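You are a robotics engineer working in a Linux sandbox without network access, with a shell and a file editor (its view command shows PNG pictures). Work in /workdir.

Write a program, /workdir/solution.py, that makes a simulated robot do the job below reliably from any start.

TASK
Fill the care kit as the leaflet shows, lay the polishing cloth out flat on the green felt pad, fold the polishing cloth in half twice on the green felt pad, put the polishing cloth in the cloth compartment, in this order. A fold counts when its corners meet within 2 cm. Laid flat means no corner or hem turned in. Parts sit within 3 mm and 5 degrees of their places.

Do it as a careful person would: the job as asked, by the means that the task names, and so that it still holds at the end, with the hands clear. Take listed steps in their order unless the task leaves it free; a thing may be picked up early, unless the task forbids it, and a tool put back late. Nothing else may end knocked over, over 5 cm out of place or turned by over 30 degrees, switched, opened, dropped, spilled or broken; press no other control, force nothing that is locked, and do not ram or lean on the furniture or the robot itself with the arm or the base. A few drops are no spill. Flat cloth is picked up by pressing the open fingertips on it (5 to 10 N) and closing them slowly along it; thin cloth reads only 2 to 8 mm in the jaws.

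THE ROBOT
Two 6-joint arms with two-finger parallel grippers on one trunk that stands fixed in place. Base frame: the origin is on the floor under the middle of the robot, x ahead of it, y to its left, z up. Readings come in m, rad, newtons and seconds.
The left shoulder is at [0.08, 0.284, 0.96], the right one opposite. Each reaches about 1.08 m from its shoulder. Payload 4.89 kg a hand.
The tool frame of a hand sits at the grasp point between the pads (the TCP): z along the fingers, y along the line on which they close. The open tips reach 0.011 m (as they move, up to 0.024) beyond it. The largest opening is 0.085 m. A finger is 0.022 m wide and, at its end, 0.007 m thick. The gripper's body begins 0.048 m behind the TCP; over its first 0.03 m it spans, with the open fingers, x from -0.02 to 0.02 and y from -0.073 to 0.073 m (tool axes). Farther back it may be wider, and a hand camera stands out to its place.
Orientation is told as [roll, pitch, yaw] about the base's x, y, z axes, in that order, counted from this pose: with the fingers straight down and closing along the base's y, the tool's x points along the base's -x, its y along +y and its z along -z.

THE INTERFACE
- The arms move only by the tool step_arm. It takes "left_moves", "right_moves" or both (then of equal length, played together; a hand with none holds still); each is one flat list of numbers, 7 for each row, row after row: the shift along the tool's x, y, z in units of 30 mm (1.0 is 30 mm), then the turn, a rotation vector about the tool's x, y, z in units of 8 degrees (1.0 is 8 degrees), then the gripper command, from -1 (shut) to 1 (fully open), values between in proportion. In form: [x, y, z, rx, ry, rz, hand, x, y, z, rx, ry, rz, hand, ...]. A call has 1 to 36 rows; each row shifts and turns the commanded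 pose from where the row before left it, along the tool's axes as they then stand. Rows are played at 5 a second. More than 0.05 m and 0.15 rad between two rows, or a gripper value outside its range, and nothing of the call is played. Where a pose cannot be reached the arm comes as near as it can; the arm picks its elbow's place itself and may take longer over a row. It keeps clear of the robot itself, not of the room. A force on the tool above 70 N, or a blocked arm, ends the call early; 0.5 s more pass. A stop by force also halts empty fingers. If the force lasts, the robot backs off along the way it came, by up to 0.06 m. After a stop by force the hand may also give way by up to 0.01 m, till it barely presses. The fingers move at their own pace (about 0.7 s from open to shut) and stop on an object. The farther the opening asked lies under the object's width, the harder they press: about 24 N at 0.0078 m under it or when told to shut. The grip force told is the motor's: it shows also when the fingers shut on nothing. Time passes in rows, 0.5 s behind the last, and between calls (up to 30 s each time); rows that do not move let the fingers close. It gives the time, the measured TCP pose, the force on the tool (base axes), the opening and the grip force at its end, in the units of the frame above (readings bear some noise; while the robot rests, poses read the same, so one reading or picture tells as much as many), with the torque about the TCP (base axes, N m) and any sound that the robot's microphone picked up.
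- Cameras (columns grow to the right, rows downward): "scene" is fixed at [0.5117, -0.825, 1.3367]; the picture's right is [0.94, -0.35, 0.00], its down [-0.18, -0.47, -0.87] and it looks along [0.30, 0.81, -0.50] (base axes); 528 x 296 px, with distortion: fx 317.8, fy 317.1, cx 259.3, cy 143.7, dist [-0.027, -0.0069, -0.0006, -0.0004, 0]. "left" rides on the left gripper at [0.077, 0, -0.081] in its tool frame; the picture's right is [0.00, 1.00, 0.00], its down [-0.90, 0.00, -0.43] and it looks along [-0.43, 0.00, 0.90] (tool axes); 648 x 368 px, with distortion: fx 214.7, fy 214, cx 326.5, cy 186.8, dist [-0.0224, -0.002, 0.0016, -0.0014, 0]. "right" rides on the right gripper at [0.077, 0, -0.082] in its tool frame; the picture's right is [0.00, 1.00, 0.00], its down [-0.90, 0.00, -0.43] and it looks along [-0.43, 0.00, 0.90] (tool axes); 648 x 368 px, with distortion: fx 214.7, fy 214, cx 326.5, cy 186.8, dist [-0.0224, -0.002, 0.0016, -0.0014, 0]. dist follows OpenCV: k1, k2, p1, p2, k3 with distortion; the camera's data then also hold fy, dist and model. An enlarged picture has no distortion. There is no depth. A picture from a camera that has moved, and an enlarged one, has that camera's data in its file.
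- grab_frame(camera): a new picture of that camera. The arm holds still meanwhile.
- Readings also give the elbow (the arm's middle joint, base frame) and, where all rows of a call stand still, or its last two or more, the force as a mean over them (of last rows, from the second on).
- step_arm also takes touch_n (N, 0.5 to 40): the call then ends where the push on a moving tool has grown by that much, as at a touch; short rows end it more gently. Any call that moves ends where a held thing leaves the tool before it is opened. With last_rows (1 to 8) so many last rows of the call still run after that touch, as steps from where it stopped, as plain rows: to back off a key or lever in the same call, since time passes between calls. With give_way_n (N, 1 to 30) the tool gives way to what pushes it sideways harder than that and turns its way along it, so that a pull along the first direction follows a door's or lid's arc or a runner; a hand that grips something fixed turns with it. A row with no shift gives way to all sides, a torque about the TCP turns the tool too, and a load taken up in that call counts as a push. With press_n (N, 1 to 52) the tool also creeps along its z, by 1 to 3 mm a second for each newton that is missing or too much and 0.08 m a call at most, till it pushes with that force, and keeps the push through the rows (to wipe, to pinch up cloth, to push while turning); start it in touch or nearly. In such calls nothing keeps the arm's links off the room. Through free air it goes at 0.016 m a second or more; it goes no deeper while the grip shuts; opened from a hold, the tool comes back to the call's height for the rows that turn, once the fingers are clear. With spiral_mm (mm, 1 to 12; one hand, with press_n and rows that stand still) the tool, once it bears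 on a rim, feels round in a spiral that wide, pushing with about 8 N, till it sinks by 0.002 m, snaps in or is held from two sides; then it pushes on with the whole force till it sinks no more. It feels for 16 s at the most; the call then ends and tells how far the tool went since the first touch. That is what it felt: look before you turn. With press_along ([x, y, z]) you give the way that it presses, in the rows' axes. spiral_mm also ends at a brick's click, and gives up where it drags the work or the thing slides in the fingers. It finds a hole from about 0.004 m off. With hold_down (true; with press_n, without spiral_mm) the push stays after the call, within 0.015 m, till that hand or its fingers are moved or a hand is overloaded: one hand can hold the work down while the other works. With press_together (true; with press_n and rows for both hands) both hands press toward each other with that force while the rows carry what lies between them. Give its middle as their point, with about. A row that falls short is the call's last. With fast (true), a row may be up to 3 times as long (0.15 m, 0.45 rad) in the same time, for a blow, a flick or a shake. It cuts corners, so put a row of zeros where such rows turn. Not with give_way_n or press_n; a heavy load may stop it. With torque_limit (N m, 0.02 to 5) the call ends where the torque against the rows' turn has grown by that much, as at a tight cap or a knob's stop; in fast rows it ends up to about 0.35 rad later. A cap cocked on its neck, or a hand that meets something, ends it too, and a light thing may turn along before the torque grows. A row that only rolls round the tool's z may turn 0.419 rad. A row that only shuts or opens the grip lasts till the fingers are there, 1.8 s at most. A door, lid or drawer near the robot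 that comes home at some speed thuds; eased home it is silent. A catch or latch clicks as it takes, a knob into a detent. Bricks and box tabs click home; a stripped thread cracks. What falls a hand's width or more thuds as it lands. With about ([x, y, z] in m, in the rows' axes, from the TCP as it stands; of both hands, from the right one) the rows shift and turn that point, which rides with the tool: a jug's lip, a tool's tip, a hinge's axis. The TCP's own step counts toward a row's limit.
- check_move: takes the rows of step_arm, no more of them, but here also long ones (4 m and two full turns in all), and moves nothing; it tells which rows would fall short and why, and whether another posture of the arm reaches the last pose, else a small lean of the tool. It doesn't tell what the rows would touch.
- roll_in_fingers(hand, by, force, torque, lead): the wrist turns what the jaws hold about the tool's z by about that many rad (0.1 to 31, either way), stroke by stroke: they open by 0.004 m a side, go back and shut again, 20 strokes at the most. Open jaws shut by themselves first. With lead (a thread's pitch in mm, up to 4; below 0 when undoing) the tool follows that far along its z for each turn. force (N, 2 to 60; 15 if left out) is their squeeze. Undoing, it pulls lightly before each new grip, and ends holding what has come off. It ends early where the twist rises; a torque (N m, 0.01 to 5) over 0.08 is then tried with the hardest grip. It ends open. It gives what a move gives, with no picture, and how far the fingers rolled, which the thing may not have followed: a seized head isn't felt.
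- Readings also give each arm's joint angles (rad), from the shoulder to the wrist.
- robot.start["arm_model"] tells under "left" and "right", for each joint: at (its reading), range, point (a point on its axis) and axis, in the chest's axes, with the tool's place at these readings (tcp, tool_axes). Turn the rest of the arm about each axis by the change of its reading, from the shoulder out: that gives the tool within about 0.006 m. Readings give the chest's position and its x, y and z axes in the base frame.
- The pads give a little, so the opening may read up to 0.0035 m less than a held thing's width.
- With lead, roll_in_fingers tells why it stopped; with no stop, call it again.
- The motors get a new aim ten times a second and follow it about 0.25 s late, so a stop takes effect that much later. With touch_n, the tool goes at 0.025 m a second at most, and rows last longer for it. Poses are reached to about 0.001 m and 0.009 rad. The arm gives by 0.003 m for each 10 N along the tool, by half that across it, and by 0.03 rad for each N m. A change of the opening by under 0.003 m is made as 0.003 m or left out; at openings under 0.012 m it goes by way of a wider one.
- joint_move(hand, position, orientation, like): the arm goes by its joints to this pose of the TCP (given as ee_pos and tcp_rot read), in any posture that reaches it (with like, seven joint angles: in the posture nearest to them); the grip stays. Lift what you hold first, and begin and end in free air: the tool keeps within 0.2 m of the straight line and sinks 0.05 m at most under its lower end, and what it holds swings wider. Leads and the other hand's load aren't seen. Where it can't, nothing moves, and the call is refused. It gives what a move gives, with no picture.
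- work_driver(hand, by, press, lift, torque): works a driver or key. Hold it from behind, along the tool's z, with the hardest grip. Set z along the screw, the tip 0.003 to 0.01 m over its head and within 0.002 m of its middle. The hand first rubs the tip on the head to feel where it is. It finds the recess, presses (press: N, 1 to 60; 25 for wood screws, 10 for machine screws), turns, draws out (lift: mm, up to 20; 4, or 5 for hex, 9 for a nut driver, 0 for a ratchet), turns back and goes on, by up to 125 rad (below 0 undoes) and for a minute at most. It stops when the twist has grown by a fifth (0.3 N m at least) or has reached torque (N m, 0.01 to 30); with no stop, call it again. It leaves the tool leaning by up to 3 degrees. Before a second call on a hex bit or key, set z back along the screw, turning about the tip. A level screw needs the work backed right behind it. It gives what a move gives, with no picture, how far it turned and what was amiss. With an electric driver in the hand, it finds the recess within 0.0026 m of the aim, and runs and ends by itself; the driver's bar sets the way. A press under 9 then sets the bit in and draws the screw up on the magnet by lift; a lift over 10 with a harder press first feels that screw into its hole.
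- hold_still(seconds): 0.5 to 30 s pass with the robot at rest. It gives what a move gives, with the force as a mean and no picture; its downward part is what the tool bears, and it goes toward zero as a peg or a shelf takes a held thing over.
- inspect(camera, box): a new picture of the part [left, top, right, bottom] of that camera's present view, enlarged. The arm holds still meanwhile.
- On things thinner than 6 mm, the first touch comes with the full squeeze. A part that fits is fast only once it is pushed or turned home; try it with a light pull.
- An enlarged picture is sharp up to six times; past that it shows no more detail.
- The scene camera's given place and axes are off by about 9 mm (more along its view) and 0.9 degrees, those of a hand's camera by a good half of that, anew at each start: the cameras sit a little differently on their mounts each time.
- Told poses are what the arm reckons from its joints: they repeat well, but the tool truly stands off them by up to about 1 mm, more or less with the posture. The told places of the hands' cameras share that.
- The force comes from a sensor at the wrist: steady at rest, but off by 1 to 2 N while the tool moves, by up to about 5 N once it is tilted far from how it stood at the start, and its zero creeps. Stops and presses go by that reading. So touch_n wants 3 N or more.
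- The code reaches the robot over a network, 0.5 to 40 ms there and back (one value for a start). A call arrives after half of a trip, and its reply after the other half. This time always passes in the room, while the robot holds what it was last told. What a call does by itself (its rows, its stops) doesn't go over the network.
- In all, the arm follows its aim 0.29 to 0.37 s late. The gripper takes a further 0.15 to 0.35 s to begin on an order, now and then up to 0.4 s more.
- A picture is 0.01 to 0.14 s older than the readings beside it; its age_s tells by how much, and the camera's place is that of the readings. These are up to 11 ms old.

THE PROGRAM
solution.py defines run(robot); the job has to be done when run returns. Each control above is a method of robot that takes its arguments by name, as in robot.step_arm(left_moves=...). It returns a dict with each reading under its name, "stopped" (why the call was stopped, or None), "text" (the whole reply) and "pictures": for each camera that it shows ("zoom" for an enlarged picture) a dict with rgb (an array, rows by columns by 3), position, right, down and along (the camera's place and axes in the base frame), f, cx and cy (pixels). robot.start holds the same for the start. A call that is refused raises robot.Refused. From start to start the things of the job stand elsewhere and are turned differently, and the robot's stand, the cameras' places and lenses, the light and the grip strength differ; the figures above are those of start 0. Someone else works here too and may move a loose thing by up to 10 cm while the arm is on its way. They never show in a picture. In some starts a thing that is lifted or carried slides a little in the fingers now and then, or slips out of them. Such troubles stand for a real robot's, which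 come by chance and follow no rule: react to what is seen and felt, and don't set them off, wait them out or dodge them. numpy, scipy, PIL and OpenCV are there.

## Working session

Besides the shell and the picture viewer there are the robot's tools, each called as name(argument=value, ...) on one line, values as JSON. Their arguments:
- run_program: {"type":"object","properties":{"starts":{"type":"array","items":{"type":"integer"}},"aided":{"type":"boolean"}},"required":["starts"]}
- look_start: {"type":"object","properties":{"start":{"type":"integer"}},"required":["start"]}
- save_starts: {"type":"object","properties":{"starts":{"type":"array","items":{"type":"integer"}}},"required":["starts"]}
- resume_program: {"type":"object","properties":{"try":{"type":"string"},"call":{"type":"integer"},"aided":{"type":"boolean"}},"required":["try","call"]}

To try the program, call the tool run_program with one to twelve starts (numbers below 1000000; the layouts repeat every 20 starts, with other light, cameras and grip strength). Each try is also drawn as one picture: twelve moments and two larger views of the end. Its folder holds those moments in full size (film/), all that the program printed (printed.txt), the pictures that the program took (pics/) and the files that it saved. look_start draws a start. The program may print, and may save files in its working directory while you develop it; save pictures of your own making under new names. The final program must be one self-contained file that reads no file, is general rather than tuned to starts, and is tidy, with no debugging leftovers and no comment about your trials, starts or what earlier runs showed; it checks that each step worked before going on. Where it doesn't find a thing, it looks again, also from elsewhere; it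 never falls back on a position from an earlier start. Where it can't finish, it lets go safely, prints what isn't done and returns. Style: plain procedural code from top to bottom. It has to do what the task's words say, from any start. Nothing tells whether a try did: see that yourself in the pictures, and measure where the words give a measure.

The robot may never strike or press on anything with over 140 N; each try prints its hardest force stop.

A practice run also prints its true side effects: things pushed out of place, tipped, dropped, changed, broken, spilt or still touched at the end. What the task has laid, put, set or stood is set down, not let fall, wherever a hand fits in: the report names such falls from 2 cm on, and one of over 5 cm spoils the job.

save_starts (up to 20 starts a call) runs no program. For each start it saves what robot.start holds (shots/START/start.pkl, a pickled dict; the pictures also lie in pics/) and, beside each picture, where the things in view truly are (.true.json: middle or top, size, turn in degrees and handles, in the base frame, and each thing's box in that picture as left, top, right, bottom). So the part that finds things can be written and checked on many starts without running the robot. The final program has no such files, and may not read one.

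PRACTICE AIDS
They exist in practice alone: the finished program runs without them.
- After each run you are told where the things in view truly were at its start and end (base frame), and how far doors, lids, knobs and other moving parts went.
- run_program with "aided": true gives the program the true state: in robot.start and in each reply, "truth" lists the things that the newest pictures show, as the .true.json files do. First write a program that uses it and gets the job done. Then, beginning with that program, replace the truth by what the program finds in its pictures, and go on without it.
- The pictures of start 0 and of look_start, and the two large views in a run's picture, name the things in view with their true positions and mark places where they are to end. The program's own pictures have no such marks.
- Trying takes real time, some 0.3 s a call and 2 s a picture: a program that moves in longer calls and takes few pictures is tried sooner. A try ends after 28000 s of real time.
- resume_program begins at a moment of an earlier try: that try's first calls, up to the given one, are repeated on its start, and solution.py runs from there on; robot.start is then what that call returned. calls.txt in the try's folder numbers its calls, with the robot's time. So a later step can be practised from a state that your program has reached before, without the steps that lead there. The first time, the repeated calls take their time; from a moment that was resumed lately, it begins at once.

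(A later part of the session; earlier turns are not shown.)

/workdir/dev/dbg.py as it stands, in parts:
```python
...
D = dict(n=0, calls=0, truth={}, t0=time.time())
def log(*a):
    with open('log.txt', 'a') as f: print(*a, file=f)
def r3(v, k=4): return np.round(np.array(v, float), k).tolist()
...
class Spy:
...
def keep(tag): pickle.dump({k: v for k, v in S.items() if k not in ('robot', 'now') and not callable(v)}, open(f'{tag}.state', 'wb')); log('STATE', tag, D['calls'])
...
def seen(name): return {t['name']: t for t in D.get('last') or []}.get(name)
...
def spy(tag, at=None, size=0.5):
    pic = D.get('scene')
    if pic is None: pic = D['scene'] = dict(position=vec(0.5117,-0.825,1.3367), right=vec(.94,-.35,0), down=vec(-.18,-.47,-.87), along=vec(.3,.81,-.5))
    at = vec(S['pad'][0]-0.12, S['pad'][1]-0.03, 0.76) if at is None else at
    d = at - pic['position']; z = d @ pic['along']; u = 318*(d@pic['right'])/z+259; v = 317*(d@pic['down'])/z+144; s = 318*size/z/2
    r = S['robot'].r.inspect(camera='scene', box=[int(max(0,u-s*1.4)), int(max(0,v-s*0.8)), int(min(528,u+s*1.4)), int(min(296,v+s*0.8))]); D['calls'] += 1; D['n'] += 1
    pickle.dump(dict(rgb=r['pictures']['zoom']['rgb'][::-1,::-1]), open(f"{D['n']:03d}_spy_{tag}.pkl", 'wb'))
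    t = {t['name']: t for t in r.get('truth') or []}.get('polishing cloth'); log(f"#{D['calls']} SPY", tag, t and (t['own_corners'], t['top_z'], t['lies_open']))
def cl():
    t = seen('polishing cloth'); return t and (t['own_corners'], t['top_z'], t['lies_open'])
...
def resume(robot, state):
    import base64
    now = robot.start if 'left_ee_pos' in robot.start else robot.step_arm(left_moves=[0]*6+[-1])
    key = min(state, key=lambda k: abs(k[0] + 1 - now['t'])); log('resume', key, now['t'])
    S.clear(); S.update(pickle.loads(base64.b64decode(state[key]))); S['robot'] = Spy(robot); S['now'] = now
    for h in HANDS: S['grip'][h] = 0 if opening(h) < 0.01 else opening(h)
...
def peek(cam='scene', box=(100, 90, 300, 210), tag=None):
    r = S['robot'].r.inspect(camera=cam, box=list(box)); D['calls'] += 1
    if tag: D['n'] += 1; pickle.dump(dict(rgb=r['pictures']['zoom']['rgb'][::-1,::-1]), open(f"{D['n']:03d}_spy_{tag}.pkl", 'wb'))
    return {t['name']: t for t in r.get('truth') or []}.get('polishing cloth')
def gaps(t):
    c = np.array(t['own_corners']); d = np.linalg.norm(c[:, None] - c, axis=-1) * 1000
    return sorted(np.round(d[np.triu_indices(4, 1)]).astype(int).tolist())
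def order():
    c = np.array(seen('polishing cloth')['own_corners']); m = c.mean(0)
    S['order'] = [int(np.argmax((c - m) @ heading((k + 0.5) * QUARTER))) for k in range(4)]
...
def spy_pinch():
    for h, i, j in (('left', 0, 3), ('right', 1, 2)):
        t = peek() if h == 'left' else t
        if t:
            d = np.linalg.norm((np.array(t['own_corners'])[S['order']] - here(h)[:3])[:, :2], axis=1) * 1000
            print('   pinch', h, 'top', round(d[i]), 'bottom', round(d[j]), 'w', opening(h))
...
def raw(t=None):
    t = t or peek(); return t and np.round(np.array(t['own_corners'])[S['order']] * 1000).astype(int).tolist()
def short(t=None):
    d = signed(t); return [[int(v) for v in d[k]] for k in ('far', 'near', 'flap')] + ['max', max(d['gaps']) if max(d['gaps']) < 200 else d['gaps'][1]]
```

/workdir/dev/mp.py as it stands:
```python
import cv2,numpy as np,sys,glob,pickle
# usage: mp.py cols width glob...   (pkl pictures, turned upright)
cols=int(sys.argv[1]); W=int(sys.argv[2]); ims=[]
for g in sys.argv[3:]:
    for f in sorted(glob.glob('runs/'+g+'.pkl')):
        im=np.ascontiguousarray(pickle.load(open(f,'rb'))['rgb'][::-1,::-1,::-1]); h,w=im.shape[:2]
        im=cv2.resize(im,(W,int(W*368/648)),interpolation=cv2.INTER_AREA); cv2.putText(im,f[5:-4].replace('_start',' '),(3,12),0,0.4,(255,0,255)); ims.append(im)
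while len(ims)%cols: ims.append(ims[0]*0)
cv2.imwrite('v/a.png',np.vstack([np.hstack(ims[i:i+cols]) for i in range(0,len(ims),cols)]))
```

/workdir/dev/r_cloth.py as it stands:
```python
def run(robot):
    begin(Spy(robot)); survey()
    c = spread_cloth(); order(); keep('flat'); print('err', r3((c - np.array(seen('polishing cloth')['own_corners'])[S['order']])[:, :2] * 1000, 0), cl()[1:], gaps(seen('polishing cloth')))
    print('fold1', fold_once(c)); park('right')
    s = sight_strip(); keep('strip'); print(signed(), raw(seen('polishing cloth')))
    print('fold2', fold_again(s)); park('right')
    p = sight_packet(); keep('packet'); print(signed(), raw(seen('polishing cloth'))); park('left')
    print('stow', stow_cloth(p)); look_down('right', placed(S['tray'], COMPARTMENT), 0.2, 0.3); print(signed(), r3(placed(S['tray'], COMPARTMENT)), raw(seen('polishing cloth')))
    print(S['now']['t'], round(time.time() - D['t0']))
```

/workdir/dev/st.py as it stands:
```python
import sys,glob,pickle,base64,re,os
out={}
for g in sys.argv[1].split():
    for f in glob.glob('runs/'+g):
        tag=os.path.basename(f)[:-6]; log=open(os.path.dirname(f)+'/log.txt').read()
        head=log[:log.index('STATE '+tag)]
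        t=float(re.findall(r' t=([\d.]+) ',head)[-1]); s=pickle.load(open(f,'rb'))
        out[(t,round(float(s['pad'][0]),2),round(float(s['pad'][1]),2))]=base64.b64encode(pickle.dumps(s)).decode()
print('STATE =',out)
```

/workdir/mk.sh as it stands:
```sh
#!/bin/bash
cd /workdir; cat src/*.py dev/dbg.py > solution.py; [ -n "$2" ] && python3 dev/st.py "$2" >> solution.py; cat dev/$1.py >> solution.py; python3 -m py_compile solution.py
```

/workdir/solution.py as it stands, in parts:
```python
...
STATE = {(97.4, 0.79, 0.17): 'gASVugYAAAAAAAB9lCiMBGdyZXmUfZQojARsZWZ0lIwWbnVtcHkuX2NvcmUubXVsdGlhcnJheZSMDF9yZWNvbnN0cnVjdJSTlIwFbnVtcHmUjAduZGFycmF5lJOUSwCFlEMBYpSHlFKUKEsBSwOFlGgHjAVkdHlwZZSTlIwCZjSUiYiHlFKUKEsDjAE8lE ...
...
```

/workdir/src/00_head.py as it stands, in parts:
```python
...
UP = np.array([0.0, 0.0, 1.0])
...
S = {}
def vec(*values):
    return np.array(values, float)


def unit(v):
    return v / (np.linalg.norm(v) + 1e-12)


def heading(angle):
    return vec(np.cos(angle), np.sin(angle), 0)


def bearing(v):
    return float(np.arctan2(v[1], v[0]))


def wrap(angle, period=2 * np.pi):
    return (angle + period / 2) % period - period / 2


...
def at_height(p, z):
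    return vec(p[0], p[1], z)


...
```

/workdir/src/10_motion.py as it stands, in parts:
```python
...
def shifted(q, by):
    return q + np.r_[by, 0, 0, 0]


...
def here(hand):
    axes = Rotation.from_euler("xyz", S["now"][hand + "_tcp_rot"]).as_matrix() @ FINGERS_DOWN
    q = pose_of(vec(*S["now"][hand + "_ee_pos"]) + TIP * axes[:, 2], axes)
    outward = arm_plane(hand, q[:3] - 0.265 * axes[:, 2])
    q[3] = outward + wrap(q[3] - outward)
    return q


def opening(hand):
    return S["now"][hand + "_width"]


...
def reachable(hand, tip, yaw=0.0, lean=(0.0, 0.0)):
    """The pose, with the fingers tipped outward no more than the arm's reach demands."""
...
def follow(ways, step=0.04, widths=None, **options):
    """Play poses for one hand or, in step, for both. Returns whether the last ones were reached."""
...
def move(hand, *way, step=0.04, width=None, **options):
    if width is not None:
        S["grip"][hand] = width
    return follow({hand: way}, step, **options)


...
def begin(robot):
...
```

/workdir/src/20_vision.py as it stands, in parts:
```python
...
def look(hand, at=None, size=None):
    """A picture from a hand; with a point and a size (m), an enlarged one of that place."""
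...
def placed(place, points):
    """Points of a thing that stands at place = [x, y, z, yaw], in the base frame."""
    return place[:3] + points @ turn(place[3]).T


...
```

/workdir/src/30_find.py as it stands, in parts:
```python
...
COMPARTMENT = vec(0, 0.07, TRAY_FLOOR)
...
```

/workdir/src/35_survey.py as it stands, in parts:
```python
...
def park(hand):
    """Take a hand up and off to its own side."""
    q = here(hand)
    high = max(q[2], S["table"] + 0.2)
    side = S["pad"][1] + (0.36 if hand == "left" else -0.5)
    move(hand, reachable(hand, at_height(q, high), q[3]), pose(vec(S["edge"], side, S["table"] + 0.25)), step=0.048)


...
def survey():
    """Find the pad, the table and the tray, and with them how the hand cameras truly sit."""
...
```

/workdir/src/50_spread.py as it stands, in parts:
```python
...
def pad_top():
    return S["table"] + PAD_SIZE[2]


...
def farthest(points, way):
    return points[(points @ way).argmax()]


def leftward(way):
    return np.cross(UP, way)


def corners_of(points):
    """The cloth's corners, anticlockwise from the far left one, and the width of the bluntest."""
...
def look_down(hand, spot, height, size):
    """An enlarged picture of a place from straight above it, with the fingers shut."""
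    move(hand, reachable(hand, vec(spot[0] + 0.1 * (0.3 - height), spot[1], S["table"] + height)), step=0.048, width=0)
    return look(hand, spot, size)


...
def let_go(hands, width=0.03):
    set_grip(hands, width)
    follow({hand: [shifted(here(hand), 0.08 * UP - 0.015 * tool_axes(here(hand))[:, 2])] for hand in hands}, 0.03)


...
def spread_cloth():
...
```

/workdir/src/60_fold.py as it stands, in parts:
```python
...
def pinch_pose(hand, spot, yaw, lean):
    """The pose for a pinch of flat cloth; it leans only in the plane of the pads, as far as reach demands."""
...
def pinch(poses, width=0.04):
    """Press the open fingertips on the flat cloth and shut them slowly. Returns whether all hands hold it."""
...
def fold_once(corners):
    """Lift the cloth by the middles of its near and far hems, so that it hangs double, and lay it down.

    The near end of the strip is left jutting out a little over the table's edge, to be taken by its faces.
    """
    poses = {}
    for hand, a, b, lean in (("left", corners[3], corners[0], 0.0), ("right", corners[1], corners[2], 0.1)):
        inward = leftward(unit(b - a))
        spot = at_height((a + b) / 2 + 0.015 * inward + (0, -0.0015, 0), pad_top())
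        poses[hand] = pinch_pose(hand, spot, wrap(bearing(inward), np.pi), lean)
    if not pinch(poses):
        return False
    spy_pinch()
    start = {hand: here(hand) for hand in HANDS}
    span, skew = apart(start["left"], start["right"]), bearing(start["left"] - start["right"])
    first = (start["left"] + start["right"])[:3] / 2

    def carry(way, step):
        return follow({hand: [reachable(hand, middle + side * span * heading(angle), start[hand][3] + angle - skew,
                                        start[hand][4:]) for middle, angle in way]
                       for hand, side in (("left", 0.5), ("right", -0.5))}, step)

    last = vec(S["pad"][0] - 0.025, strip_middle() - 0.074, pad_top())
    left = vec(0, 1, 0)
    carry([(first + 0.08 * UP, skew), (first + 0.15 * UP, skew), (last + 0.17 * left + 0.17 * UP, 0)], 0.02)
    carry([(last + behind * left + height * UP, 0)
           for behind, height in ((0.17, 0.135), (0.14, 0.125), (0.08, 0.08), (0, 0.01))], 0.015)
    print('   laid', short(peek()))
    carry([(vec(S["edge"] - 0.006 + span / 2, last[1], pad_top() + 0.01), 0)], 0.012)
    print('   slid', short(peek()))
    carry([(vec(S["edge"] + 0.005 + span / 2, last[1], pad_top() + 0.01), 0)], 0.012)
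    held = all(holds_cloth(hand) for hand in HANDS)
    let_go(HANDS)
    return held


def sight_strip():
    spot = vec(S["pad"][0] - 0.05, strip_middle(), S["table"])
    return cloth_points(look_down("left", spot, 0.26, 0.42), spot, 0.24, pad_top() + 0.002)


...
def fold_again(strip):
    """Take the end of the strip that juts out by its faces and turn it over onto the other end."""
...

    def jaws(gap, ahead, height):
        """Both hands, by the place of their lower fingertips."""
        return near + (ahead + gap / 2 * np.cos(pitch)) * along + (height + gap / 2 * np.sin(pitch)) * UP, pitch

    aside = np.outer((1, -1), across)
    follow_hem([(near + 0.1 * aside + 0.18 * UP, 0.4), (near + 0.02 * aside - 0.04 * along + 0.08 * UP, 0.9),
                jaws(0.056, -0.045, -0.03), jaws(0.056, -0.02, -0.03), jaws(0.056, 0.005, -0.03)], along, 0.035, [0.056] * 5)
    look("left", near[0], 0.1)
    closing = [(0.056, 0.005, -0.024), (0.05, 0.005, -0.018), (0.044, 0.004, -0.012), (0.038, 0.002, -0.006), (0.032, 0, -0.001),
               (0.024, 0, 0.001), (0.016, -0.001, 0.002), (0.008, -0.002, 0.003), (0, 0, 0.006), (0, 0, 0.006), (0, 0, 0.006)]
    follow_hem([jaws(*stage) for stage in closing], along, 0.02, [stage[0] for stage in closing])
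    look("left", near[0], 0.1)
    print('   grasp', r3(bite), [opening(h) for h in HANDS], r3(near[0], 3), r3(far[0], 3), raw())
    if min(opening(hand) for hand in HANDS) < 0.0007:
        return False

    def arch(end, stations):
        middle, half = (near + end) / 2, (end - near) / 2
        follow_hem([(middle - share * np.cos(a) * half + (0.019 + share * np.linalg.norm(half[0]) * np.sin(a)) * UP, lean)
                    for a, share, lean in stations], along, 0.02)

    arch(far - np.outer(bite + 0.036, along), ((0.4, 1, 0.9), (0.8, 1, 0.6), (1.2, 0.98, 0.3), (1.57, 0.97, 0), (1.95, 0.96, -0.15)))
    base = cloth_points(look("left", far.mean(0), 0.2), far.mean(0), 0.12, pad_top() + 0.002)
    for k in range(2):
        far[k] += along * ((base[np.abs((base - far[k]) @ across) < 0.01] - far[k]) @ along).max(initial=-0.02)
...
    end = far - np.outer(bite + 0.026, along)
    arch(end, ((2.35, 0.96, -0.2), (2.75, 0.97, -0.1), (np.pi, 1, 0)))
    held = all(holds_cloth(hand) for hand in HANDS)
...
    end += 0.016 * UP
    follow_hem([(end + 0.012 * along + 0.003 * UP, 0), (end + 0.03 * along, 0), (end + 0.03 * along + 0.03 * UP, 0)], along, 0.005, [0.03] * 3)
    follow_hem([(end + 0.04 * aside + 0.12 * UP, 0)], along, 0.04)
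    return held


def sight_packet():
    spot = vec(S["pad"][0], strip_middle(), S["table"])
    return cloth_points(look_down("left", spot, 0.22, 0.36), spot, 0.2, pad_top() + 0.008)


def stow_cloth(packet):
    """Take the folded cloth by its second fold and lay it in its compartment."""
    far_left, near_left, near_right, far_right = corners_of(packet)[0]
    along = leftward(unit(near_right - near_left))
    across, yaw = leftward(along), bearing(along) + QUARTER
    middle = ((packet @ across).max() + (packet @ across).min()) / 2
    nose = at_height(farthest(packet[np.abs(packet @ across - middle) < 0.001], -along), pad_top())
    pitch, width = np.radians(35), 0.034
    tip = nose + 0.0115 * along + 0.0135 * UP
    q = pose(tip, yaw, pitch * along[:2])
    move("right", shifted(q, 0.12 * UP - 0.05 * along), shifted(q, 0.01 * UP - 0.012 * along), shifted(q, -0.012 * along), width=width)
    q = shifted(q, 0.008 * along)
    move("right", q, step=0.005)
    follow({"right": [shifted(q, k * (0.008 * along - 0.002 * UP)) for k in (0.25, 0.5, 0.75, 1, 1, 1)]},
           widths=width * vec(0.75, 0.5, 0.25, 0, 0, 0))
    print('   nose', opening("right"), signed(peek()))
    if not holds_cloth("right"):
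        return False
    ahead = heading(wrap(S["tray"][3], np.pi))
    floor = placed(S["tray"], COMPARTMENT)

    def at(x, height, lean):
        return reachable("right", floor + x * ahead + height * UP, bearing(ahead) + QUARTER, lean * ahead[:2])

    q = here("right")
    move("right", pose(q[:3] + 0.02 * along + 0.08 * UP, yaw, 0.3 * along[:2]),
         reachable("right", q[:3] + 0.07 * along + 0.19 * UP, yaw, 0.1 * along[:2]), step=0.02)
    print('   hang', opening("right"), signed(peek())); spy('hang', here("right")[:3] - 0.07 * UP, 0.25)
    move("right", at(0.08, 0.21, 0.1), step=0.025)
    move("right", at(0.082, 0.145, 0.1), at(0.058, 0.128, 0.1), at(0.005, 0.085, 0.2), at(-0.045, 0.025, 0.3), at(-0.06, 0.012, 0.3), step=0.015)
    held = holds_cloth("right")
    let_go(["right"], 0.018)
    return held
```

```bash
cd /workdir
python3 - <<'E'
s=open('src/60_fold.py').read()
s=s.replace('''    print('   laid', short(peek()))
    carry([(vec(S["edge"] - 0.006 + span / 2, last[1], pad_top() + 0.01), 0)], 0.012)
    print('   slid', short(peek()))
    carry([(vec(S["edge"] + 0.005 + span / 2, last[1], pad_top() + 0.01), 0)], 0.012)
''','''    carry([(vec(S["edge"] + 0.004 + span / 2, last[1], pad_top() + 0.01), 0)], 0.012)
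''')
s=s.replace('''0.015 * inward + (0, -0.0015, 0), pad_top())''','''0.015 * inward + 0.002 * unit(b - a), pad_top())''')
s=s.replace("bite + 0.026","bite + 0.022").replace('''    look("left", near[0], 0.1)
''','').replace('''    spy_pinch()
''','')
s=s.replace('''    look("left", far.mean(0) - 0.07 * along, 0.26); print('   end', r3(end[:, 0], 3), raw(seen('polishing cloth')))
''','')
s=s.replace('''    print('   mid', r3(far[:, 0], 3), raw(seen('polishing cloth')))
''','''    log('   mid', r3(far[:, 0], 3), raw(seen('polishing cloth')))
''')
s=s[:s.index("def stow_cloth")]+'''def stow_cloth(packet):
    """Take the folded cloth by its closed right side and draw it over the tray's wall into its compartment."""
    far_left, near_left, near_right, far_right = corners_of(packet)[0]
    along = unit(far_left + far_right - near_left - near_right)
    across, yaw = leftward(along), bearing(along)
    middle = ((packet @ along).max() + (packet @ along).min()) / 2
    side = at_height(farthest(packet[np.abs(packet @ along - middle) < 0.001], -across), pad_top())
    pitch, width = np.radians(35), 0.034
    q = reachable("right", side + 0.0115 * across + 0.0135 * UP, yaw, pitch * across[:2])
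    move("right", shifted(q, 0.12 * UP - 0.03 * across), shifted(q, 0.01 * UP - 0.012 * across), shifted(q, -0.012 * across), width=width)
    q = shifted(q, 0.008 * across)
    move("right", q, step=0.005)
    follow({"right": [shifted(q, k * (0.008 * across - 0.002 * UP)) for k in (0.25, 0.5, 0.75, 1, 1, 1)]},
           widths=width * vec(0.75, 0.5, 0.25, 0, 0, 0))
    print('   side', opening("right"), short(peek()))
    if opening("right") < 0.0007:
        return False
    ahead = heading(wrap(S["tray"][3], np.pi))
    floor = placed(S["tray"], COMPARTMENT)

    def at(y, height, lean, x=0.0):
        return reachable("right", floor + x * ahead + y * leftward(ahead) + height * UP, bearing(ahead), lean * leftward(ahead)[:2])

    first = (here("right")[:3] - floor) @ leftward(ahead)
    move("right", at(max(first - 0.07, 0.125), 0.055, pitch), at(0.08, 0.055, pitch, 0.008), at(0.0, 0.05, 0.5), step=0.015)
    print('   wall', short(peek())); spy('wall', floor + 0.08 * leftward(ahead), 0.3)
    move("right", at(-0.04, 0.035, 0.4), at(-0.06, 0.016, 0.35), step=0.012)
    print('   in', short(peek()))
    held = opening("right") > 0.0007
    q = shifted(here("right"), 0.005 * leftward(ahead))
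    follow({"right": [q, q, shifted(q, 0.03 * UP - 0.012 * leftward(ahead)), shifted(q, 0.1 * UP - 0.02 * leftward(ahead))]}, 0.015, [0.022] * 4)
    return held
'''
open('src/60_fold.py','w').write(s)
open('dev/r_cloth.py','w').write('''def run(robot):
    begin(Spy(robot)); survey()
    c = spread_cloth(); order(); keep('flat'); print(cl()[1:], gaps(seen('polishing cloth')))
    print('fold1', fold_once(c)); park('right')
    s = sight_strip(); keep('strip'); print(short())
    print('fold2', fold_again(s)); park('right')
    p = sight_packet(); keep('packet'); print(short()); park('left')
    print('stow', stow_cloth(p)); look_down('right', placed(S['tray'], COMPARTMENT), 0.2, 0.3); print(short(), r3(np.mean(raw(seen('polishing cloth')), 0) - 1000 * placed(S['tray'], COMPARTMENT), 0))
    print(S['now']['t'], round(time.time() - D['t0']))
''')
E
./mk.sh r_cloth
```

```text
(no output)
```

run_program(starts=[41,43,49,44], aided=true)

```text
start 41: the program ran to its end; ended at 185 s after 84 calls; force stops 2, the hardest at 70 N; side effects: polishing cloth on the floor; picture: runs/051_start41/film.png
truly, at the start (base frame, m): cork block middle [0.743, -0.076, 0.755], turned -88.0 degrees; wax tin middle [0.747, -0.001, 0.756], turned 93.0 degrees; wax brush middle [0.668, -0.162, 0.77], turned -174.0 degrees; oil bottle middle [0.734, -0.317, 0.786], turned 154.0 degrees; yellow wax stick middle [0.839, -0.391, 0.771], turned 150.0 degrees; red wax stick middle [0.675, -0.275, 0.771], turned -86.0 degrees; black wax stick middle [0.673, -0.094, 0.771], turned -63.0 degrees; polishing cloth middle [0.89, 0.503, 0.758], its own corners [[0.814, 0.563, 0.756], [0.79, 0.495, 0.749], [0.984, 0.458, 0.741], [0.955, 0.592, 0.741]], 27% lying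 open; green felt pad top [0.845, 0.215, 0.743], turned -90.0 degrees; cloth compartment top [0.912, -0.1, 0.746], turned -90.0 degrees
truly, at the end (base frame, m): cork block middle [0.773, -0.074, 0.755], turned -112.0 degrees; wax tin middle [0.802, -0.029, 0.756], turned 144.0 degrees; wax brush middle [0.668, -0.162, 0.77], turned -174.0 degrees; oil bottle middle [0.734, -0.317, 0.786], turned 154.0 degrees; yellow wax stick middle [0.839, -0.391, 0.771], turned 150.0 degrees; red wax stick middle [0.66, -0.238, 0.749], turned -159.0 degrees; black wax stick middle [0.65, -0.126, 0.749], turned -31.0 degrees; polishing cloth middle [0.632, -0.295, 0.007], its own corners [[0.623, -0.134, 0.004], [0.609, -0.14, 0.001], [0.535, -0.419, 0.001], [0.537, -0.407, 0.001]], 42% lying open; green felt pad top [0.845, 0.215, 0.743], turned -90.0 degrees; cloth compartment top [1.015, -0.195, 0.746], turned -95.0 degrees; care kit tray middle [1.009, -0.264, 0.757], turned -95.0 degrees; leaflet middle [1.213, -0.202, 0.873], turned -95.0 degrees
(0.755, 0.95) [282, 283, 293, 297, 399, 417]
fold1 True
[[0, -14, 4], [2, 1, 0], [-295, 22, -5], 'max', 15]
   grasp [-0.0084, 0.0] [0.0, 0.0017] [0.634, 0.172, 0.743] [0.932, 0.159, 0.743] [[937, 166, 748], [643, 195, 741], [641, 194, 741], [937, 180, 744]]
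fold2 False
[[13, -26, -5], [-82, 21, -17], [24, -98, 222], 'max', 86]
   side 0.0135 [[14, 6, 3], [2, 12, 0], [-80, -276, -2], 'max', 16]
   wall [[14, 6, 3], [2, 12, 0], [-80, -276, -2], 'max', 16]
   in [[14, 6, 3], [2, 12, 0], [-80, -276, -2], 'max', 16]
stow False
[[14, 6, 3], [2, 12, 0], [-80, -276, -2], 'max', 16] [-335.0, -176.0, -744.0]
185.1 637

start 43: the program ran to its end; ended at 165 s after 72 calls; force stops 0; side effects: none; picture: runs/051_start43/film.png
truly, at the start (base frame, m): cork block middle [0.653, -0.134, 0.755], turned -90.0 degrees; wax tin middle [0.653, -0.056, 0.756], turned 169.0 degrees; wax brush middle [0.694, -0.377, 0.77], turned 8.0 degrees; oil bottle middle [0.668, -0.221, 0.786], turned -110.0 degrees; yellow wax stick middle [0.636, -0.363, 0.771], turned -131.0 degrees; red wax stick middle [0.735, -0.537, 0.771], turned -172.0 degrees; black wax stick middle [0.673, -0.459, 0.771], turned -133.0 degrees; polishing cloth middle [0.787, 0.511, 0.757], its own corners [[0.694, 0.546, 0.741], [0.695, 0.467, 0.749], [0.872, 0.515, 0.741], [0.86, 0.607, 0.743]], 28% lying open; green felt pad top [0.795, 0.165, 0.743], turned -90.0 degrees; cloth compartment top [0.862, -0.15, 0.746], turned -90.0 degrees; care kit tray middle [0.862, -0.22, 0.757], turned -90.0 degrees
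truly, at the end (base frame, m): cork block middle [0.653, -0.134, 0.755], turned -90.0 degrees; wax tin middle [0.653, -0.056, 0.756], turned 169.0 degrees; wax brush middle [0.694, -0.377, 0.77], turned 8.0 degrees; red wax stick middle [0.735, -0.537, 0.771], turned -172.0 degrees; polishing cloth middle [0.8, 0.146, 0.753], its own corners [[0.905, 0.161, 0.744], [0.886, 0.154, 0.76], [0.738, 0.048, 0.744], [0.719, 0.297, 0.744]], 48% lying open; green felt pad top [0.795, 0.165, 0.743], turned -90.0 degrees; cloth compartment top [0.862, -0.15, 0.746], turned -90.0 degrees; care kit tray middle [0.862, -0.22, 0.757], turned -90.0 degrees; leaflet middle [1.102, -0.262, 0.873], turned -83.0 degrees
(0.754, 0.94) [284, 286, 289, 295, 399, 417]
fold1 False
[[20, 7, -16], [-11, 260, 0], [-170, 10, -8], 'max', 195]
   grasp [-0.08, -0.0584] [0.0, 0.0] [0.583, 0.352, 0.742] [0.892, 0.147, 0.742] [[905, 161, 744], [719, 297, 744], [730, 37, 744], [885, 154, 760]]
fold2 False
[[20, 7, -16], [-11, 260, 0], [-170, 10, -8], 'max', 195]
   side 0.0 [[19, 7, -16], [-19, 249, 0], [-167, 15, -8], 'max', 183]
stow False
[[19, 7, -16], [-19, 249, 0], [-167, 15, -8], 'max', 183] [-50.0, 315.0, 3.0]
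164.8 531

start 49: the program ran to its end; ended at 182 s after 83 calls; force stops 0; side effects: none; picture: runs/051_start49/film.png
truly, at the start (base frame, m): cork block middle [0.683, -0.308, 0.755], turned -81.0 degrees; wax tin middle [0.653, -0.19, 0.756], turned -100.0 degrees; wax brush middle [0.663, -0.402, 0.77], turned 107.0 degrees; oil bottle middle [0.723, -0.177, 0.786], turned -174.0 degrees; yellow wax stick middle [0.704, -0.62, 0.771], turned 46.0 degrees; red wax stick middle [0.72, -0.23, 0.771], turned -95.0 degrees; black wax stick middle [0.698, -0.546, 0.771], turned -170.0 degrees; polishing cloth middle [0.758, 0.36, 0.756], its own corners [[0.654, 0.396, 0.743], [0.664, 0.324, 0.751], [0.854, 0.337, 0.741], [0.802, 0.465, 0.741]], 30% lying open; green felt pad top [0.795, 0.065, 0.743], turned -90.0 degrees; cloth compartment top [0.862, -0.25, 0.746], turned -90.0 degrees
truly, at the end (base frame, m): cork block middle [0.683, -0.308, 0.755], turned -81.0 degrees; wax tin middle [0.653, -0.19, 0.756], turned -100.0 degrees; wax brush middle [0.663, -0.402, 0.77], turned 107.0 degrees; oil bottle middle [0.723, -0.177, 0.786], turned -174.0 degrees; yellow wax stick middle [0.704, -0.62, 0.771], turned 46.0 degrees; red wax stick middle [0.72, -0.23, 0.771], turned -95.0 degrees; black wax stick middle [0.698, -0.546, 0.771], turned -170.0 degrees; polishing cloth middle [0.861, -0.256, 0.75], its own corners [[0.92, -0.18, 0.748], [0.927, -0.18, 0.747], [0.924, -0.191, 0.75], [0.928, -0.179, 0.75]], 26% lying open; green felt pad top [0.795, 0.065, 0.743], turned -90.0 degrees; cloth compartment top [0.862, -0.25, 0.746], turned -90.0 degrees; care kit tray middle [0.862, -0.32, 0.757], turned -90.0 degrees;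 leaflet middle [1.152, -0.283, 0.873], turned -90.0 degrees
(0.756, 0.95) [284, 288, 288, 295, 401, 416]
fold1 True
[[-11, 10, 3], [-6, -2, 0], [-296, 12, -4], 'max', 15]
   grasp [0.0006, -0.0008] [0.0018, 0.0021] [0.586, 0.163, 0.742] [0.875, 0.157, 0.742] [[874, 178, 747], [583, 184, 750], [587, 186, 741], [885, 168, 744]]
fold2 True
[[-11, 9, 0], [16, -2, 0], [-4, 4, 3], 'max', 21]
   side 0.0032 [[-11, 9, 0], [15, -1, 0], [-5, 4, 3], 'max', 20]
   wall [[-7, 0, 2], [6, 2, 11], [2, -2, -2], 'max', 13]
   in [[-6, 0, 1], [4, 12, 0], [3, -6, 2], 'max', 13]
stow True
[[-7, 0, 1], [4, 12, 0], [2, -5, 2], 'max', 13] [63.0, 68.0, 4.0]
182.3 659

start 44: the program ran to its end; ended at 184 s after 82 calls; force stops 0; side effects: none; picture: runs/051_start44/film.png
truly, at the start (base frame, m): cork block middle [0.689, -0.104, 0.755], turned -93.0 degrees; wax tin middle [0.712, -0.344, 0.756], turned 77.0 degrees; wax brush middle [0.627, -0.329, 0.77], turned -93.0 degrees; oil bottle middle [0.614, -0.265, 0.786], turned -2.0 degrees; yellow wax stick middle [0.714, -0.506, 0.771], turned -4.0 degrees; red wax stick middle [0.717, -0.262, 0.771], turned 30.0 degrees; black wax stick middle [0.898, -0.501, 0.771], turned -16.0 degrees; polishing cloth middle [0.872, 0.437, 0.757], its own corners [[0.802, 0.449, 0.741], [0.786, 0.382, 0.749], [0.955, 0.456, 0.741], [0.882, 0.538, 0.741]], 25% lying open; green felt pad top [0.795, 0.115, 0.743], turned -90.0 degrees; cloth compartment top [0.862, -0.2, 0.746], turned -90.0 degrees; care kit tray middle [0.862, -0.27, 0.757], turned -90.0 degrees
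truly, at the end (base frame, m): cork block middle [0.689, -0.104, 0.755], turned -93.0 degrees; wax tin middle [0.712, -0.344, 0.756], turned 77.0 degrees; wax brush middle [0.627, -0.329, 0.77], turned -93.0 degrees; oil bottle middle [0.614, -0.265, 0.786], turned -2.0 degrees; yellow wax stick middle [0.714, -0.506, 0.771], turned -4.0 degrees; red wax stick middle [0.717, -0.262, 0.771], turned 30.0 degrees; black wax stick middle [0.898, -0.501, 0.771], turned -16.0 degrees; polishing cloth middle [0.864, -0.208, 0.75], its own corners [[0.936, -0.154, 0.747], [0.913, -0.121, 0.747], [0.937, -0.136, 0.748], [0.928, -0.136, 0.749]], 27% lying open; green felt pad top [0.795, 0.115, 0.743], turned -90.0 degrees; cloth compartment top [0.862, -0.2, 0.746], turned -90.0 degrees; care kit tray middle [0.862, -0.27, 0.757], turned -90.0 degrees; leaflet middle [1.121, -0.298, 0.873], turned -79.0 degrees
(0.752, 0.97) [288, 289, 290, 290, 408, 411]
fold1 True
[[12, -29, 8], [7, 1, 11], [-292, 4, -12], 'max', 32]
   grasp [0.01, 0.0106] [0.0021, 0.0021] [0.584, 0.164, 0.742] [0.864, 0.174, 0.742] [[878, 166, 752], [585, 184, 748], [575, 183, 753], [867, 195, 744]]
fold2 True
[[14, -28, 1], [-9, 3, 0], [0, 10, 0], 'max', 31]
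   side 0.0032 [[15, -27, 1], [-8, 3, 0], [0, 12, 0], 'max', 31]
   wall [[19, -7, -31], [-10, 0, -1], [8, 4, 1], 'max', 37]
   in [[23, -34, 0], [-9, 0, 1], [8, 2, 2], 'max', 41]
stow True
[[23, -33, 0], [-9, 0, 1], [8, 2, 2], 'max', 40] [65.0, 64.0, 3.0]
184.0 664
```

```bash
cd /workdir && for s in 41 43 44 49; do ls runs/051_start$s/*.pkl | tail -7 | xargs -n1 basename | tr '\n' ' '; echo; done; grep -A14 "STATE flat" runs/051_start43/log.txt | cut -c1-230;  grep -A22 "STATE flat" runs/051_start41/log.txt | cut -c1-200 | tail -14; python3 dev/mp.py 4 400 '051_start41/01[234]*' '051_start43/01[23]*' '051_start44/01[235-7]*' '051_start49/01[34678]*'
```

```text
012_look_down.pkl 013_look_down.pkl 014_look_down.pkl 015_look_down.pkl 016_look_down.pkl 017_spy_wall.pkl 018_look_down.pkl 
010_look_down.pkl 011_wing_spans.pkl 012_look_down.pkl 013_look_down.pkl 014_look_down.pkl 015_look_down.pkl 016_look_down.pkl 
012_look_down.pkl 013_look_down.pkl 014_look_down.pkl 015_fold_again.pkl 016_look_down.pkl 017_spy_wall.pkl 018_look_down.pkl 
012_look_down.pkl 013_look_down.pkl 014_look_down.pkl 015_fold_again.pkl 016_look_down.pkl 017_spy_wall.pkl 018_look_down.pkl 
STATE flat 47
#48 t=103.7 fold_once/pinch l q=[0.9267, 0.1449, 0.7521, -0.026, -0.0001, -0.003] F=[0.4, 0.6, 0.1] w=0.0399  
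#48 t=103.7 fold_once/pinch r q=[0.6745, 0.163, 0.7537, -0.0259, 0.094, -0.0004] F=[0.6, 0.4, -0.5] w=0.0399  
#49 t=105.2 fold_once/pinch l q=[0.9266, 0.1452, 0.7437, -0.026, -0.0001, -0.002] F=[0.4, 0.7, 1.9] w=0.0399 stopped in row 5 (left hand): the force on the tool changed by as much as was asked; the c 
#50 t=106.7 fold_once/pinch r q=[0.6751, 0.1616, 0.7447, -0.0242, 0.1009, -0.0064] F=[0.4, 0.2, 0.6] w=0.0399 stopped in row 5 (right hand): the force on the tool changed by as much as was asked; the  
#51 t=115.8 fold_once/pinch l q=[0.927, 0.1444, 0.745, -0.026, 0.0028, -0.0071] F=[-1.4, -0.7, 6.5] w=0.0021  
#51 t=115.8 fold_once/pinch r q=[0.6756, 0.1613, 0.7464, -0.0239, 0.101, -0.0004] F=[-0.7, -2.1, 8.6] w=0.008  
#52 t=117.1 fold_once/carry l q=[0.9266, 0.1445, 0.8092, -0.0262, 0.0306, -0.0158] F=[0.1, 0.4, -0.1] w=0.0021 stopped in row 5 (right hand): the held thing left the tool; the commanded pose is now the 
#52 t=117.1 fold_once/carry r q=[0.6744, 0.1616, 0.8095, -0.024, 0.098, -0.0024] F=[-0.2, 0.1, -0.5] w=0.0 stopped in row 5 (right hand): the held thing left the tool; the commanded pose is now the 
#53 t=122.9 fold_once/carry l q=[0.8947, 0.0548, 0.7531, 0.0418, 0.0236, -0.015] F=[0.8, -0.3, 2.3] w=0.0021  
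#53 t=122.9 fold_once/carry r q=[0.6425, 0.0557, 0.7514, 0.037, 0.0989, 0.0037] F=[0.0, 0.7, -0.5] w=0.0  
#54 t=124.3 fold_once/carry l q=[0.8479, 0.0576, 0.7513, 0.042, -0.0019, -0.0021] F=[0.9, 0.7, 0.7] w=0.0021  
#54 t=124.3 fold_once/carry r q=[0.5963, 0.0558, 0.7521, 0.0464, 0.1054, -0.0071] F=[0.0, 0.1, -0.1] w=0.0  
#55 t=125.9 let_go/set_grip l q=[0.8481, 0.0576, 0.7513, 0.042, -0.0019, -0.0021] F=[0.5, 0.8, 0.0] w=0.0301  
#55 t=125.9 let_go/set_grip r q=[0.5964, 0.0559, 0.752, 0.0484, 0.1055, -0.0069] F=[0.2, 0.1, -0.5] w=0.0301  
#59 t=137.1 fold_once/carry l q=[0.9512, 0.0673, 0.7546, 0.0283, 0.207, -0.0296] F=[0.6, 2.6, 6.0] w=0.002  
#59 t=137.1 fold_once/carry r q=[0.6881, 0.0661, 0.7523, 0.0441, 0.1048, 0.0066] F=[-0.1, 0.1, -0.6] w=0.002  
#60 t=138.5 fold_once/carry l q=[0.9091, 0.0647, 0.7519, 0.0291, 0.1264, -0.0103] F=[2.0, -0.3, 4.1] w=0.002  
#60 t=138.5 fold_once/carry r q=[0.6468, 0.066, 0.7519, 0.0418, 0.1001, 0.0002] F=[0.7, 0.4, -0.1] w=0.002  
#61 t=141.0 let_go/set_grip l q=[0.9085, 0.0643, 0.7526, 0.0271, 0.1263, -0.0105] F=[0.3, -0.2, 0.0] w=0.03  
#61 t=141.0 let_go/set_grip r q=[0.6468, 0.066, 0.7518, 0.0419, 0.098, 0.0011] F=[-0.1, 0.3, -0.5] w=0.03  
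#62 t=142.5 fold_once/let_go l q=[0.9076, 0.0652, 0.8443, 0.0272, 0.1173, -0.0108] F=[0.5, -0.2, -0.6] w=0.03  
#62 t=142.5 fold_once/let_go r q=[0.6456, 0.0662, 0.847, 0.0418, 0.1, 0.0012] F=[-0.6, 0.7, -0.8] w=0.03  
#63 t=145.2 park r q=[0.6423, -0.285, 0.991, 0.002, 0.003, -0.001] F=[-0.3, 0.6, -0.5] w=0.03  
#64 t=146.8 sight_strip/look_down l q=[0.7976, 0.1408, 0.9992, -0.005, 0.004, -0.002] F=[0.1, 0.1, -0.2] w=0.0  
#65 PIC 015_look_down left
   cloth ([[0.937, 0.166, 0.748], [0.937, 0.18, 0.744], [0.641, 0.194, 0.741], [0.643, 0.195, 0.741]], 0.769, 0.49) [2, 15, 294, 296, 296, 297]
STATE strip 65
   corners [[0.934, 0.181], [0.646, 0.194], [0.646, 0.047], [0.923, 0.052]] blunt 0.018 area 0.488
```

View /workdir/v/a.png

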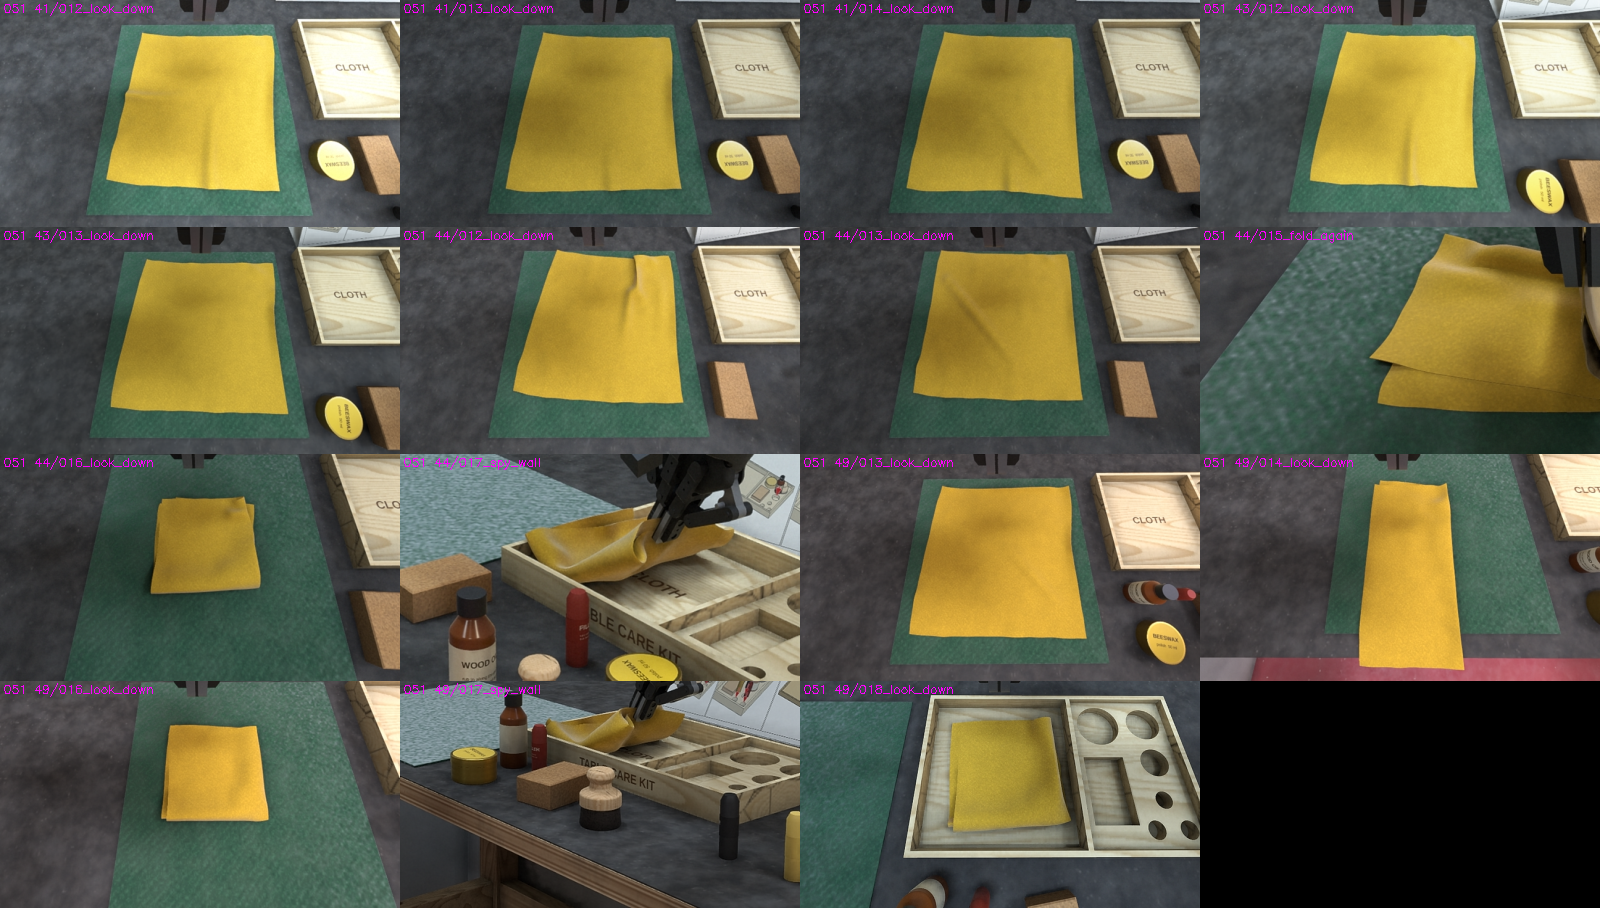

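```bash
cd /workdir && for s in 44 49 41; do grep -B3 -A8 "STATE flat" runs/051_start$s/log.txt | grep -v "let_go\|PIC\|STATE" | cut -c1-150; echo; done; grep -h "F=" runs/047_start4[239]/log.txt | grep "fold_once/carry" | cut -c1-140 | awk 'NR%6==5||NR%6==0'
```

```text
   cloth ([[0.972, 0.251, 0.744], [0.958, -0.039, 0.747], [0.669, -0.026, 0.744], [0.682, 0.262, 0.745]], 0.752, 0.97) [288, 289, 290, 290, 408, 411]
   corners [[0.97, 0.253], [0.684, 0.262], [0.672, -0.023], [0.958, -0.037]] blunt 0.013 area 0.994
#47 t=104.5 fold_once/pinch l q=[0.9535, 0.1103, 0.7538, -0.0452, 0.1518, -0.0088] F=[-0.3, 0.5, 0.4] w=0.0399  
#47 t=104.5 fold_once/pinch r q=[0.6963, 0.1177, 0.7533, -0.0399, 0.101, -0.002] F=[0.5, 0.2, 1.0] w=0.0399  
#48 t=106.0 fold_once/pinch l q=[0.9526, 0.1108, 0.7449, -0.045, 0.1518, -0.0068] F=[-0.7, 0.2, 2.3] w=0.0399 stopped in row 5 (left hand): the force 
#49 t=107.6 fold_once/pinch r q=[0.6959, 0.1166, 0.7453, -0.04, 0.1009, -0.004] F=[-0.1, -0.3, 1.0] w=0.0399 stopped in row 5 (right hand): the force 
#50 t=115.9 fold_once/pinch l q=[0.9525, 0.1115, 0.7466, -0.0439, 0.1519, -0.0057] F=[-1.5, 1.9, 7.5] w=0.0077  
#50 t=115.9 fold_once/pinch r q=[0.6957, 0.1172, 0.7469, -0.0421, 0.1008, -0.0062] F=[0.2, -0.2, 7.4] w=0.0021  
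#51 t=119.8 fold_once/carry l q=[0.898, 0.2261, 0.9075, -0.0262, 0.1539, -0.006] F=[0.4, 0.5, 0.6] w=0.0018  
#51 t=119.8 fold_once/carry r q=[0.6408, 0.2255, 0.9078, -0.0223, 0.0988, -0.0082] F=[0.6, -0.2, 0.4] w=0.0021  

   cloth ([[0.948, 0.192, 0.747], [0.942, -0.092, 0.756], [0.654, -0.08, 0.744], [0.661, 0.215, 0.744]], 0.756, 0.95) [284, 288, 288, 295, 401, 416]
   corners [[0.95, 0.193], [0.664, 0.214], [0.658, -0.077], [0.95, -0.092]] blunt 0.012 area 0.997
#48 t=102.6 fold_once/pinch l q=[0.9382, 0.0528, 0.7554, -0.0004, 0.179, -0.005] F=[-0.2, 0.0, -0.3] w=0.0399  
#48 t=102.6 fold_once/pinch r q=[0.6774, 0.0677, 0.7542, -0.0209, 0.096, -0.0] F=[-0.5, 0.0, 0.0] w=0.0399  
#49 t=104.1 fold_once/pinch l q=[0.9384, 0.0514, 0.7446, 0.0072, 0.185, 0.0033] F=[0.2, -0.4, 1.2] w=0.0399 stopped in row 5 (left hand): the force on
#50 t=105.6 fold_once/pinch r q=[0.6777, 0.0659, 0.7441, -0.0211, 0.1029, -0.0042] F=[-0.5, -0.7, 1.5] w=0.0399 stopped in row 5 (right hand): the for
#51 t=115.3 fold_once/pinch l q=[0.9381, 0.0512, 0.7462, 0.0088, 0.19, -0.0003] F=[-1.5, -0.6, 5.7] w=0.0021  
#51 t=115.3 fold_once/pinch r q=[0.6785, 0.0662, 0.746, -0.018, 0.108, -0.0019] F=[-2.0, -1.8, 8.6] w=0.0053  
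#52 t=119.5 fold_once/carry l q=[0.9017, 0.2256, 0.9089, 0.0664, 0.1831, 0.0052] F=[0.0, 0.0, -0.8] w=0.0021  
#52 t=119.5 fold_once/carry r q=[0.6407, 0.226, 0.9077, 0.0327, 0.0982, -0.0038] F=[-0.3, -0.4, -0.9] w=0.0021  

   cloth ([[0.998, 0.337, 0.748], [0.981, 0.056, 0.745], [0.689, 0.084, 0.744], [0.703, 0.367, 0.744]], 0.755, 0.95) [282, 283, 293, 297, 399, 417]
   corners [[0.998, 0.337], [0.705, 0.365], [0.692, 0.085], [0.981, 0.058]] blunt 0.013 area 0.978
#54 t=118.1 fold_once/pinch l q=[0.978, 0.2021, 0.7551, -0.059, 0.1218, -0.0072] F=[0.8, -0.4, 0.6] w=0.0399  
#54 t=118.1 fold_once/pinch r q=[0.7139, 0.2235, 0.7534, -0.042, 0.0959, -0.004] F=[-0.1, 0.2, -0.2] w=0.0399  
#55 t=119.6 fold_once/pinch l q=[0.9773, 0.2002, 0.7449, -0.0591, 0.1207, -0.0091] F=[0.7, 0.1, 2.1] w=0.0399 stopped in row 5 (left hand): the force 
#56 t=121.2 fold_once/pinch r q=[0.7159, 0.2223, 0.7444, -0.0421, 0.0938, -0.0059] F=[0.0, 0.0, 1.0] w=0.0399 stopped in row 5 (right hand): the force
#57 t=129.3 fold_once/pinch l q=[0.9778, 0.2008, 0.7473, -0.058, 0.1258, -0.0073] F=[-0.2, 1.9, 6.8] w=0.0069  
#57 t=129.3 fold_once/pinch r q=[0.7164, 0.2228, 0.7462, -0.0438, 0.1031, -0.0005] F=[-0.3, -2.1, 7.0] w=0.002  
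#58 t=132.4 fold_once/carry l q=[0.9506, 0.2357, 0.9077, 0.0241, 0.1223, -0.011] F=[0.5, -0.9, 0.0] w=0.002  
#58 t=132.4 fold_once/carry r q=[0.6884, 0.2368, 0.9075, 0.0339, 0.1285, 0.0183] F=[-0.4, 0.5, -0.8] w=0.002  

#53 t=116.9 fold_once/carry l q=[0.8341, 0.2268, 0.9072, 0.0559, 0.0332, -0.0031] F=[0.7, 0.4, -0.2] w=0.0021  
#53 t=116.9 fold_once/carry r q=[0.5808, 0.2259, 0.9083, 0.0504, 0.1005, -0.0069] F=[0.4, 0.0, -0.5] w=0.0021  
#54 t=119.0 fold_once/carry l q=[0.8382, 0.0556, 0.7517, 0.0638, 0.1487, -0.0064] F=[-0.1, -0.2, -0.6] w=0.0021  
#54 t=119.0 fold_once/carry r q=[0.5826, 0.0555, 0.7512, 0.0371, 0.0979, 0.0056] F=[-0.3, 0.4, -0.3] w=0.0021  
```

```bash
cd /workdir
cat > dev/r_p.py <<'E'
def run(robot):
    resume(robot, STATE)
    park('right')
    t = peek()
    for cell, deltas in ((15, (-5, 0, 5)), (10, (5, -5, 3)), (5, (-3, 7, -7))):
        for (i, j, sgn), d in zip(((0, 3, -1), (1, 0, -1), (2, 1, -1)), deltas):
            c = np.array(t['own_corners'])[S['order']]
            u = unit((c[j] - c[i]) * (1, 1, 0)); inward = leftward(u) * sgn
            spot = at_height(c[i] + (cell * 0.0146 + d / 1000) * u + 0.015 * inward, pad_top())
            yaw = wrap(bearing(inward) + 0.5, np.pi) - 0.5 if abs(inward[0]) > 0.7 else bearing(inward)
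            pinch({'left': pinch_pose('left', spot, yaw, 0.0)}, 0.03)
            w = opening('left'); f = S['now']['left_wrist_force'][2]; q = here('left')
            t = peek(); c2 = np.array(t['own_corners'])[S['order']]
            move('left', shifted(q, 0.02 * UP)); w2 = opening('left')
            print('hem', i, 'cell', cell, 'd', d, 'true d', round(((q[:3] - c[i]) @ u - cell * 0.0146) * 1000, 1), 'w', w, w2, 'F', f, 'crest', round((q[:3] - c2[i]) @ u / 0.0146 + 0.93, 2), 'moved', r3((c2[[i, j]] - c[[i, j]]) @ u * 1000, 0))
            move('left', shifted(q, 0.004 * UP)); let_go(['left'], 0.03); t = peek()
    look_down("left", S["pad"][:3], 0.3, 0.5)
    print(S['now']['t'], round(time.time() - D['t0']))
E
./mk.sh r_p '040_start3/flat.state'
```

```text
(no output)
```

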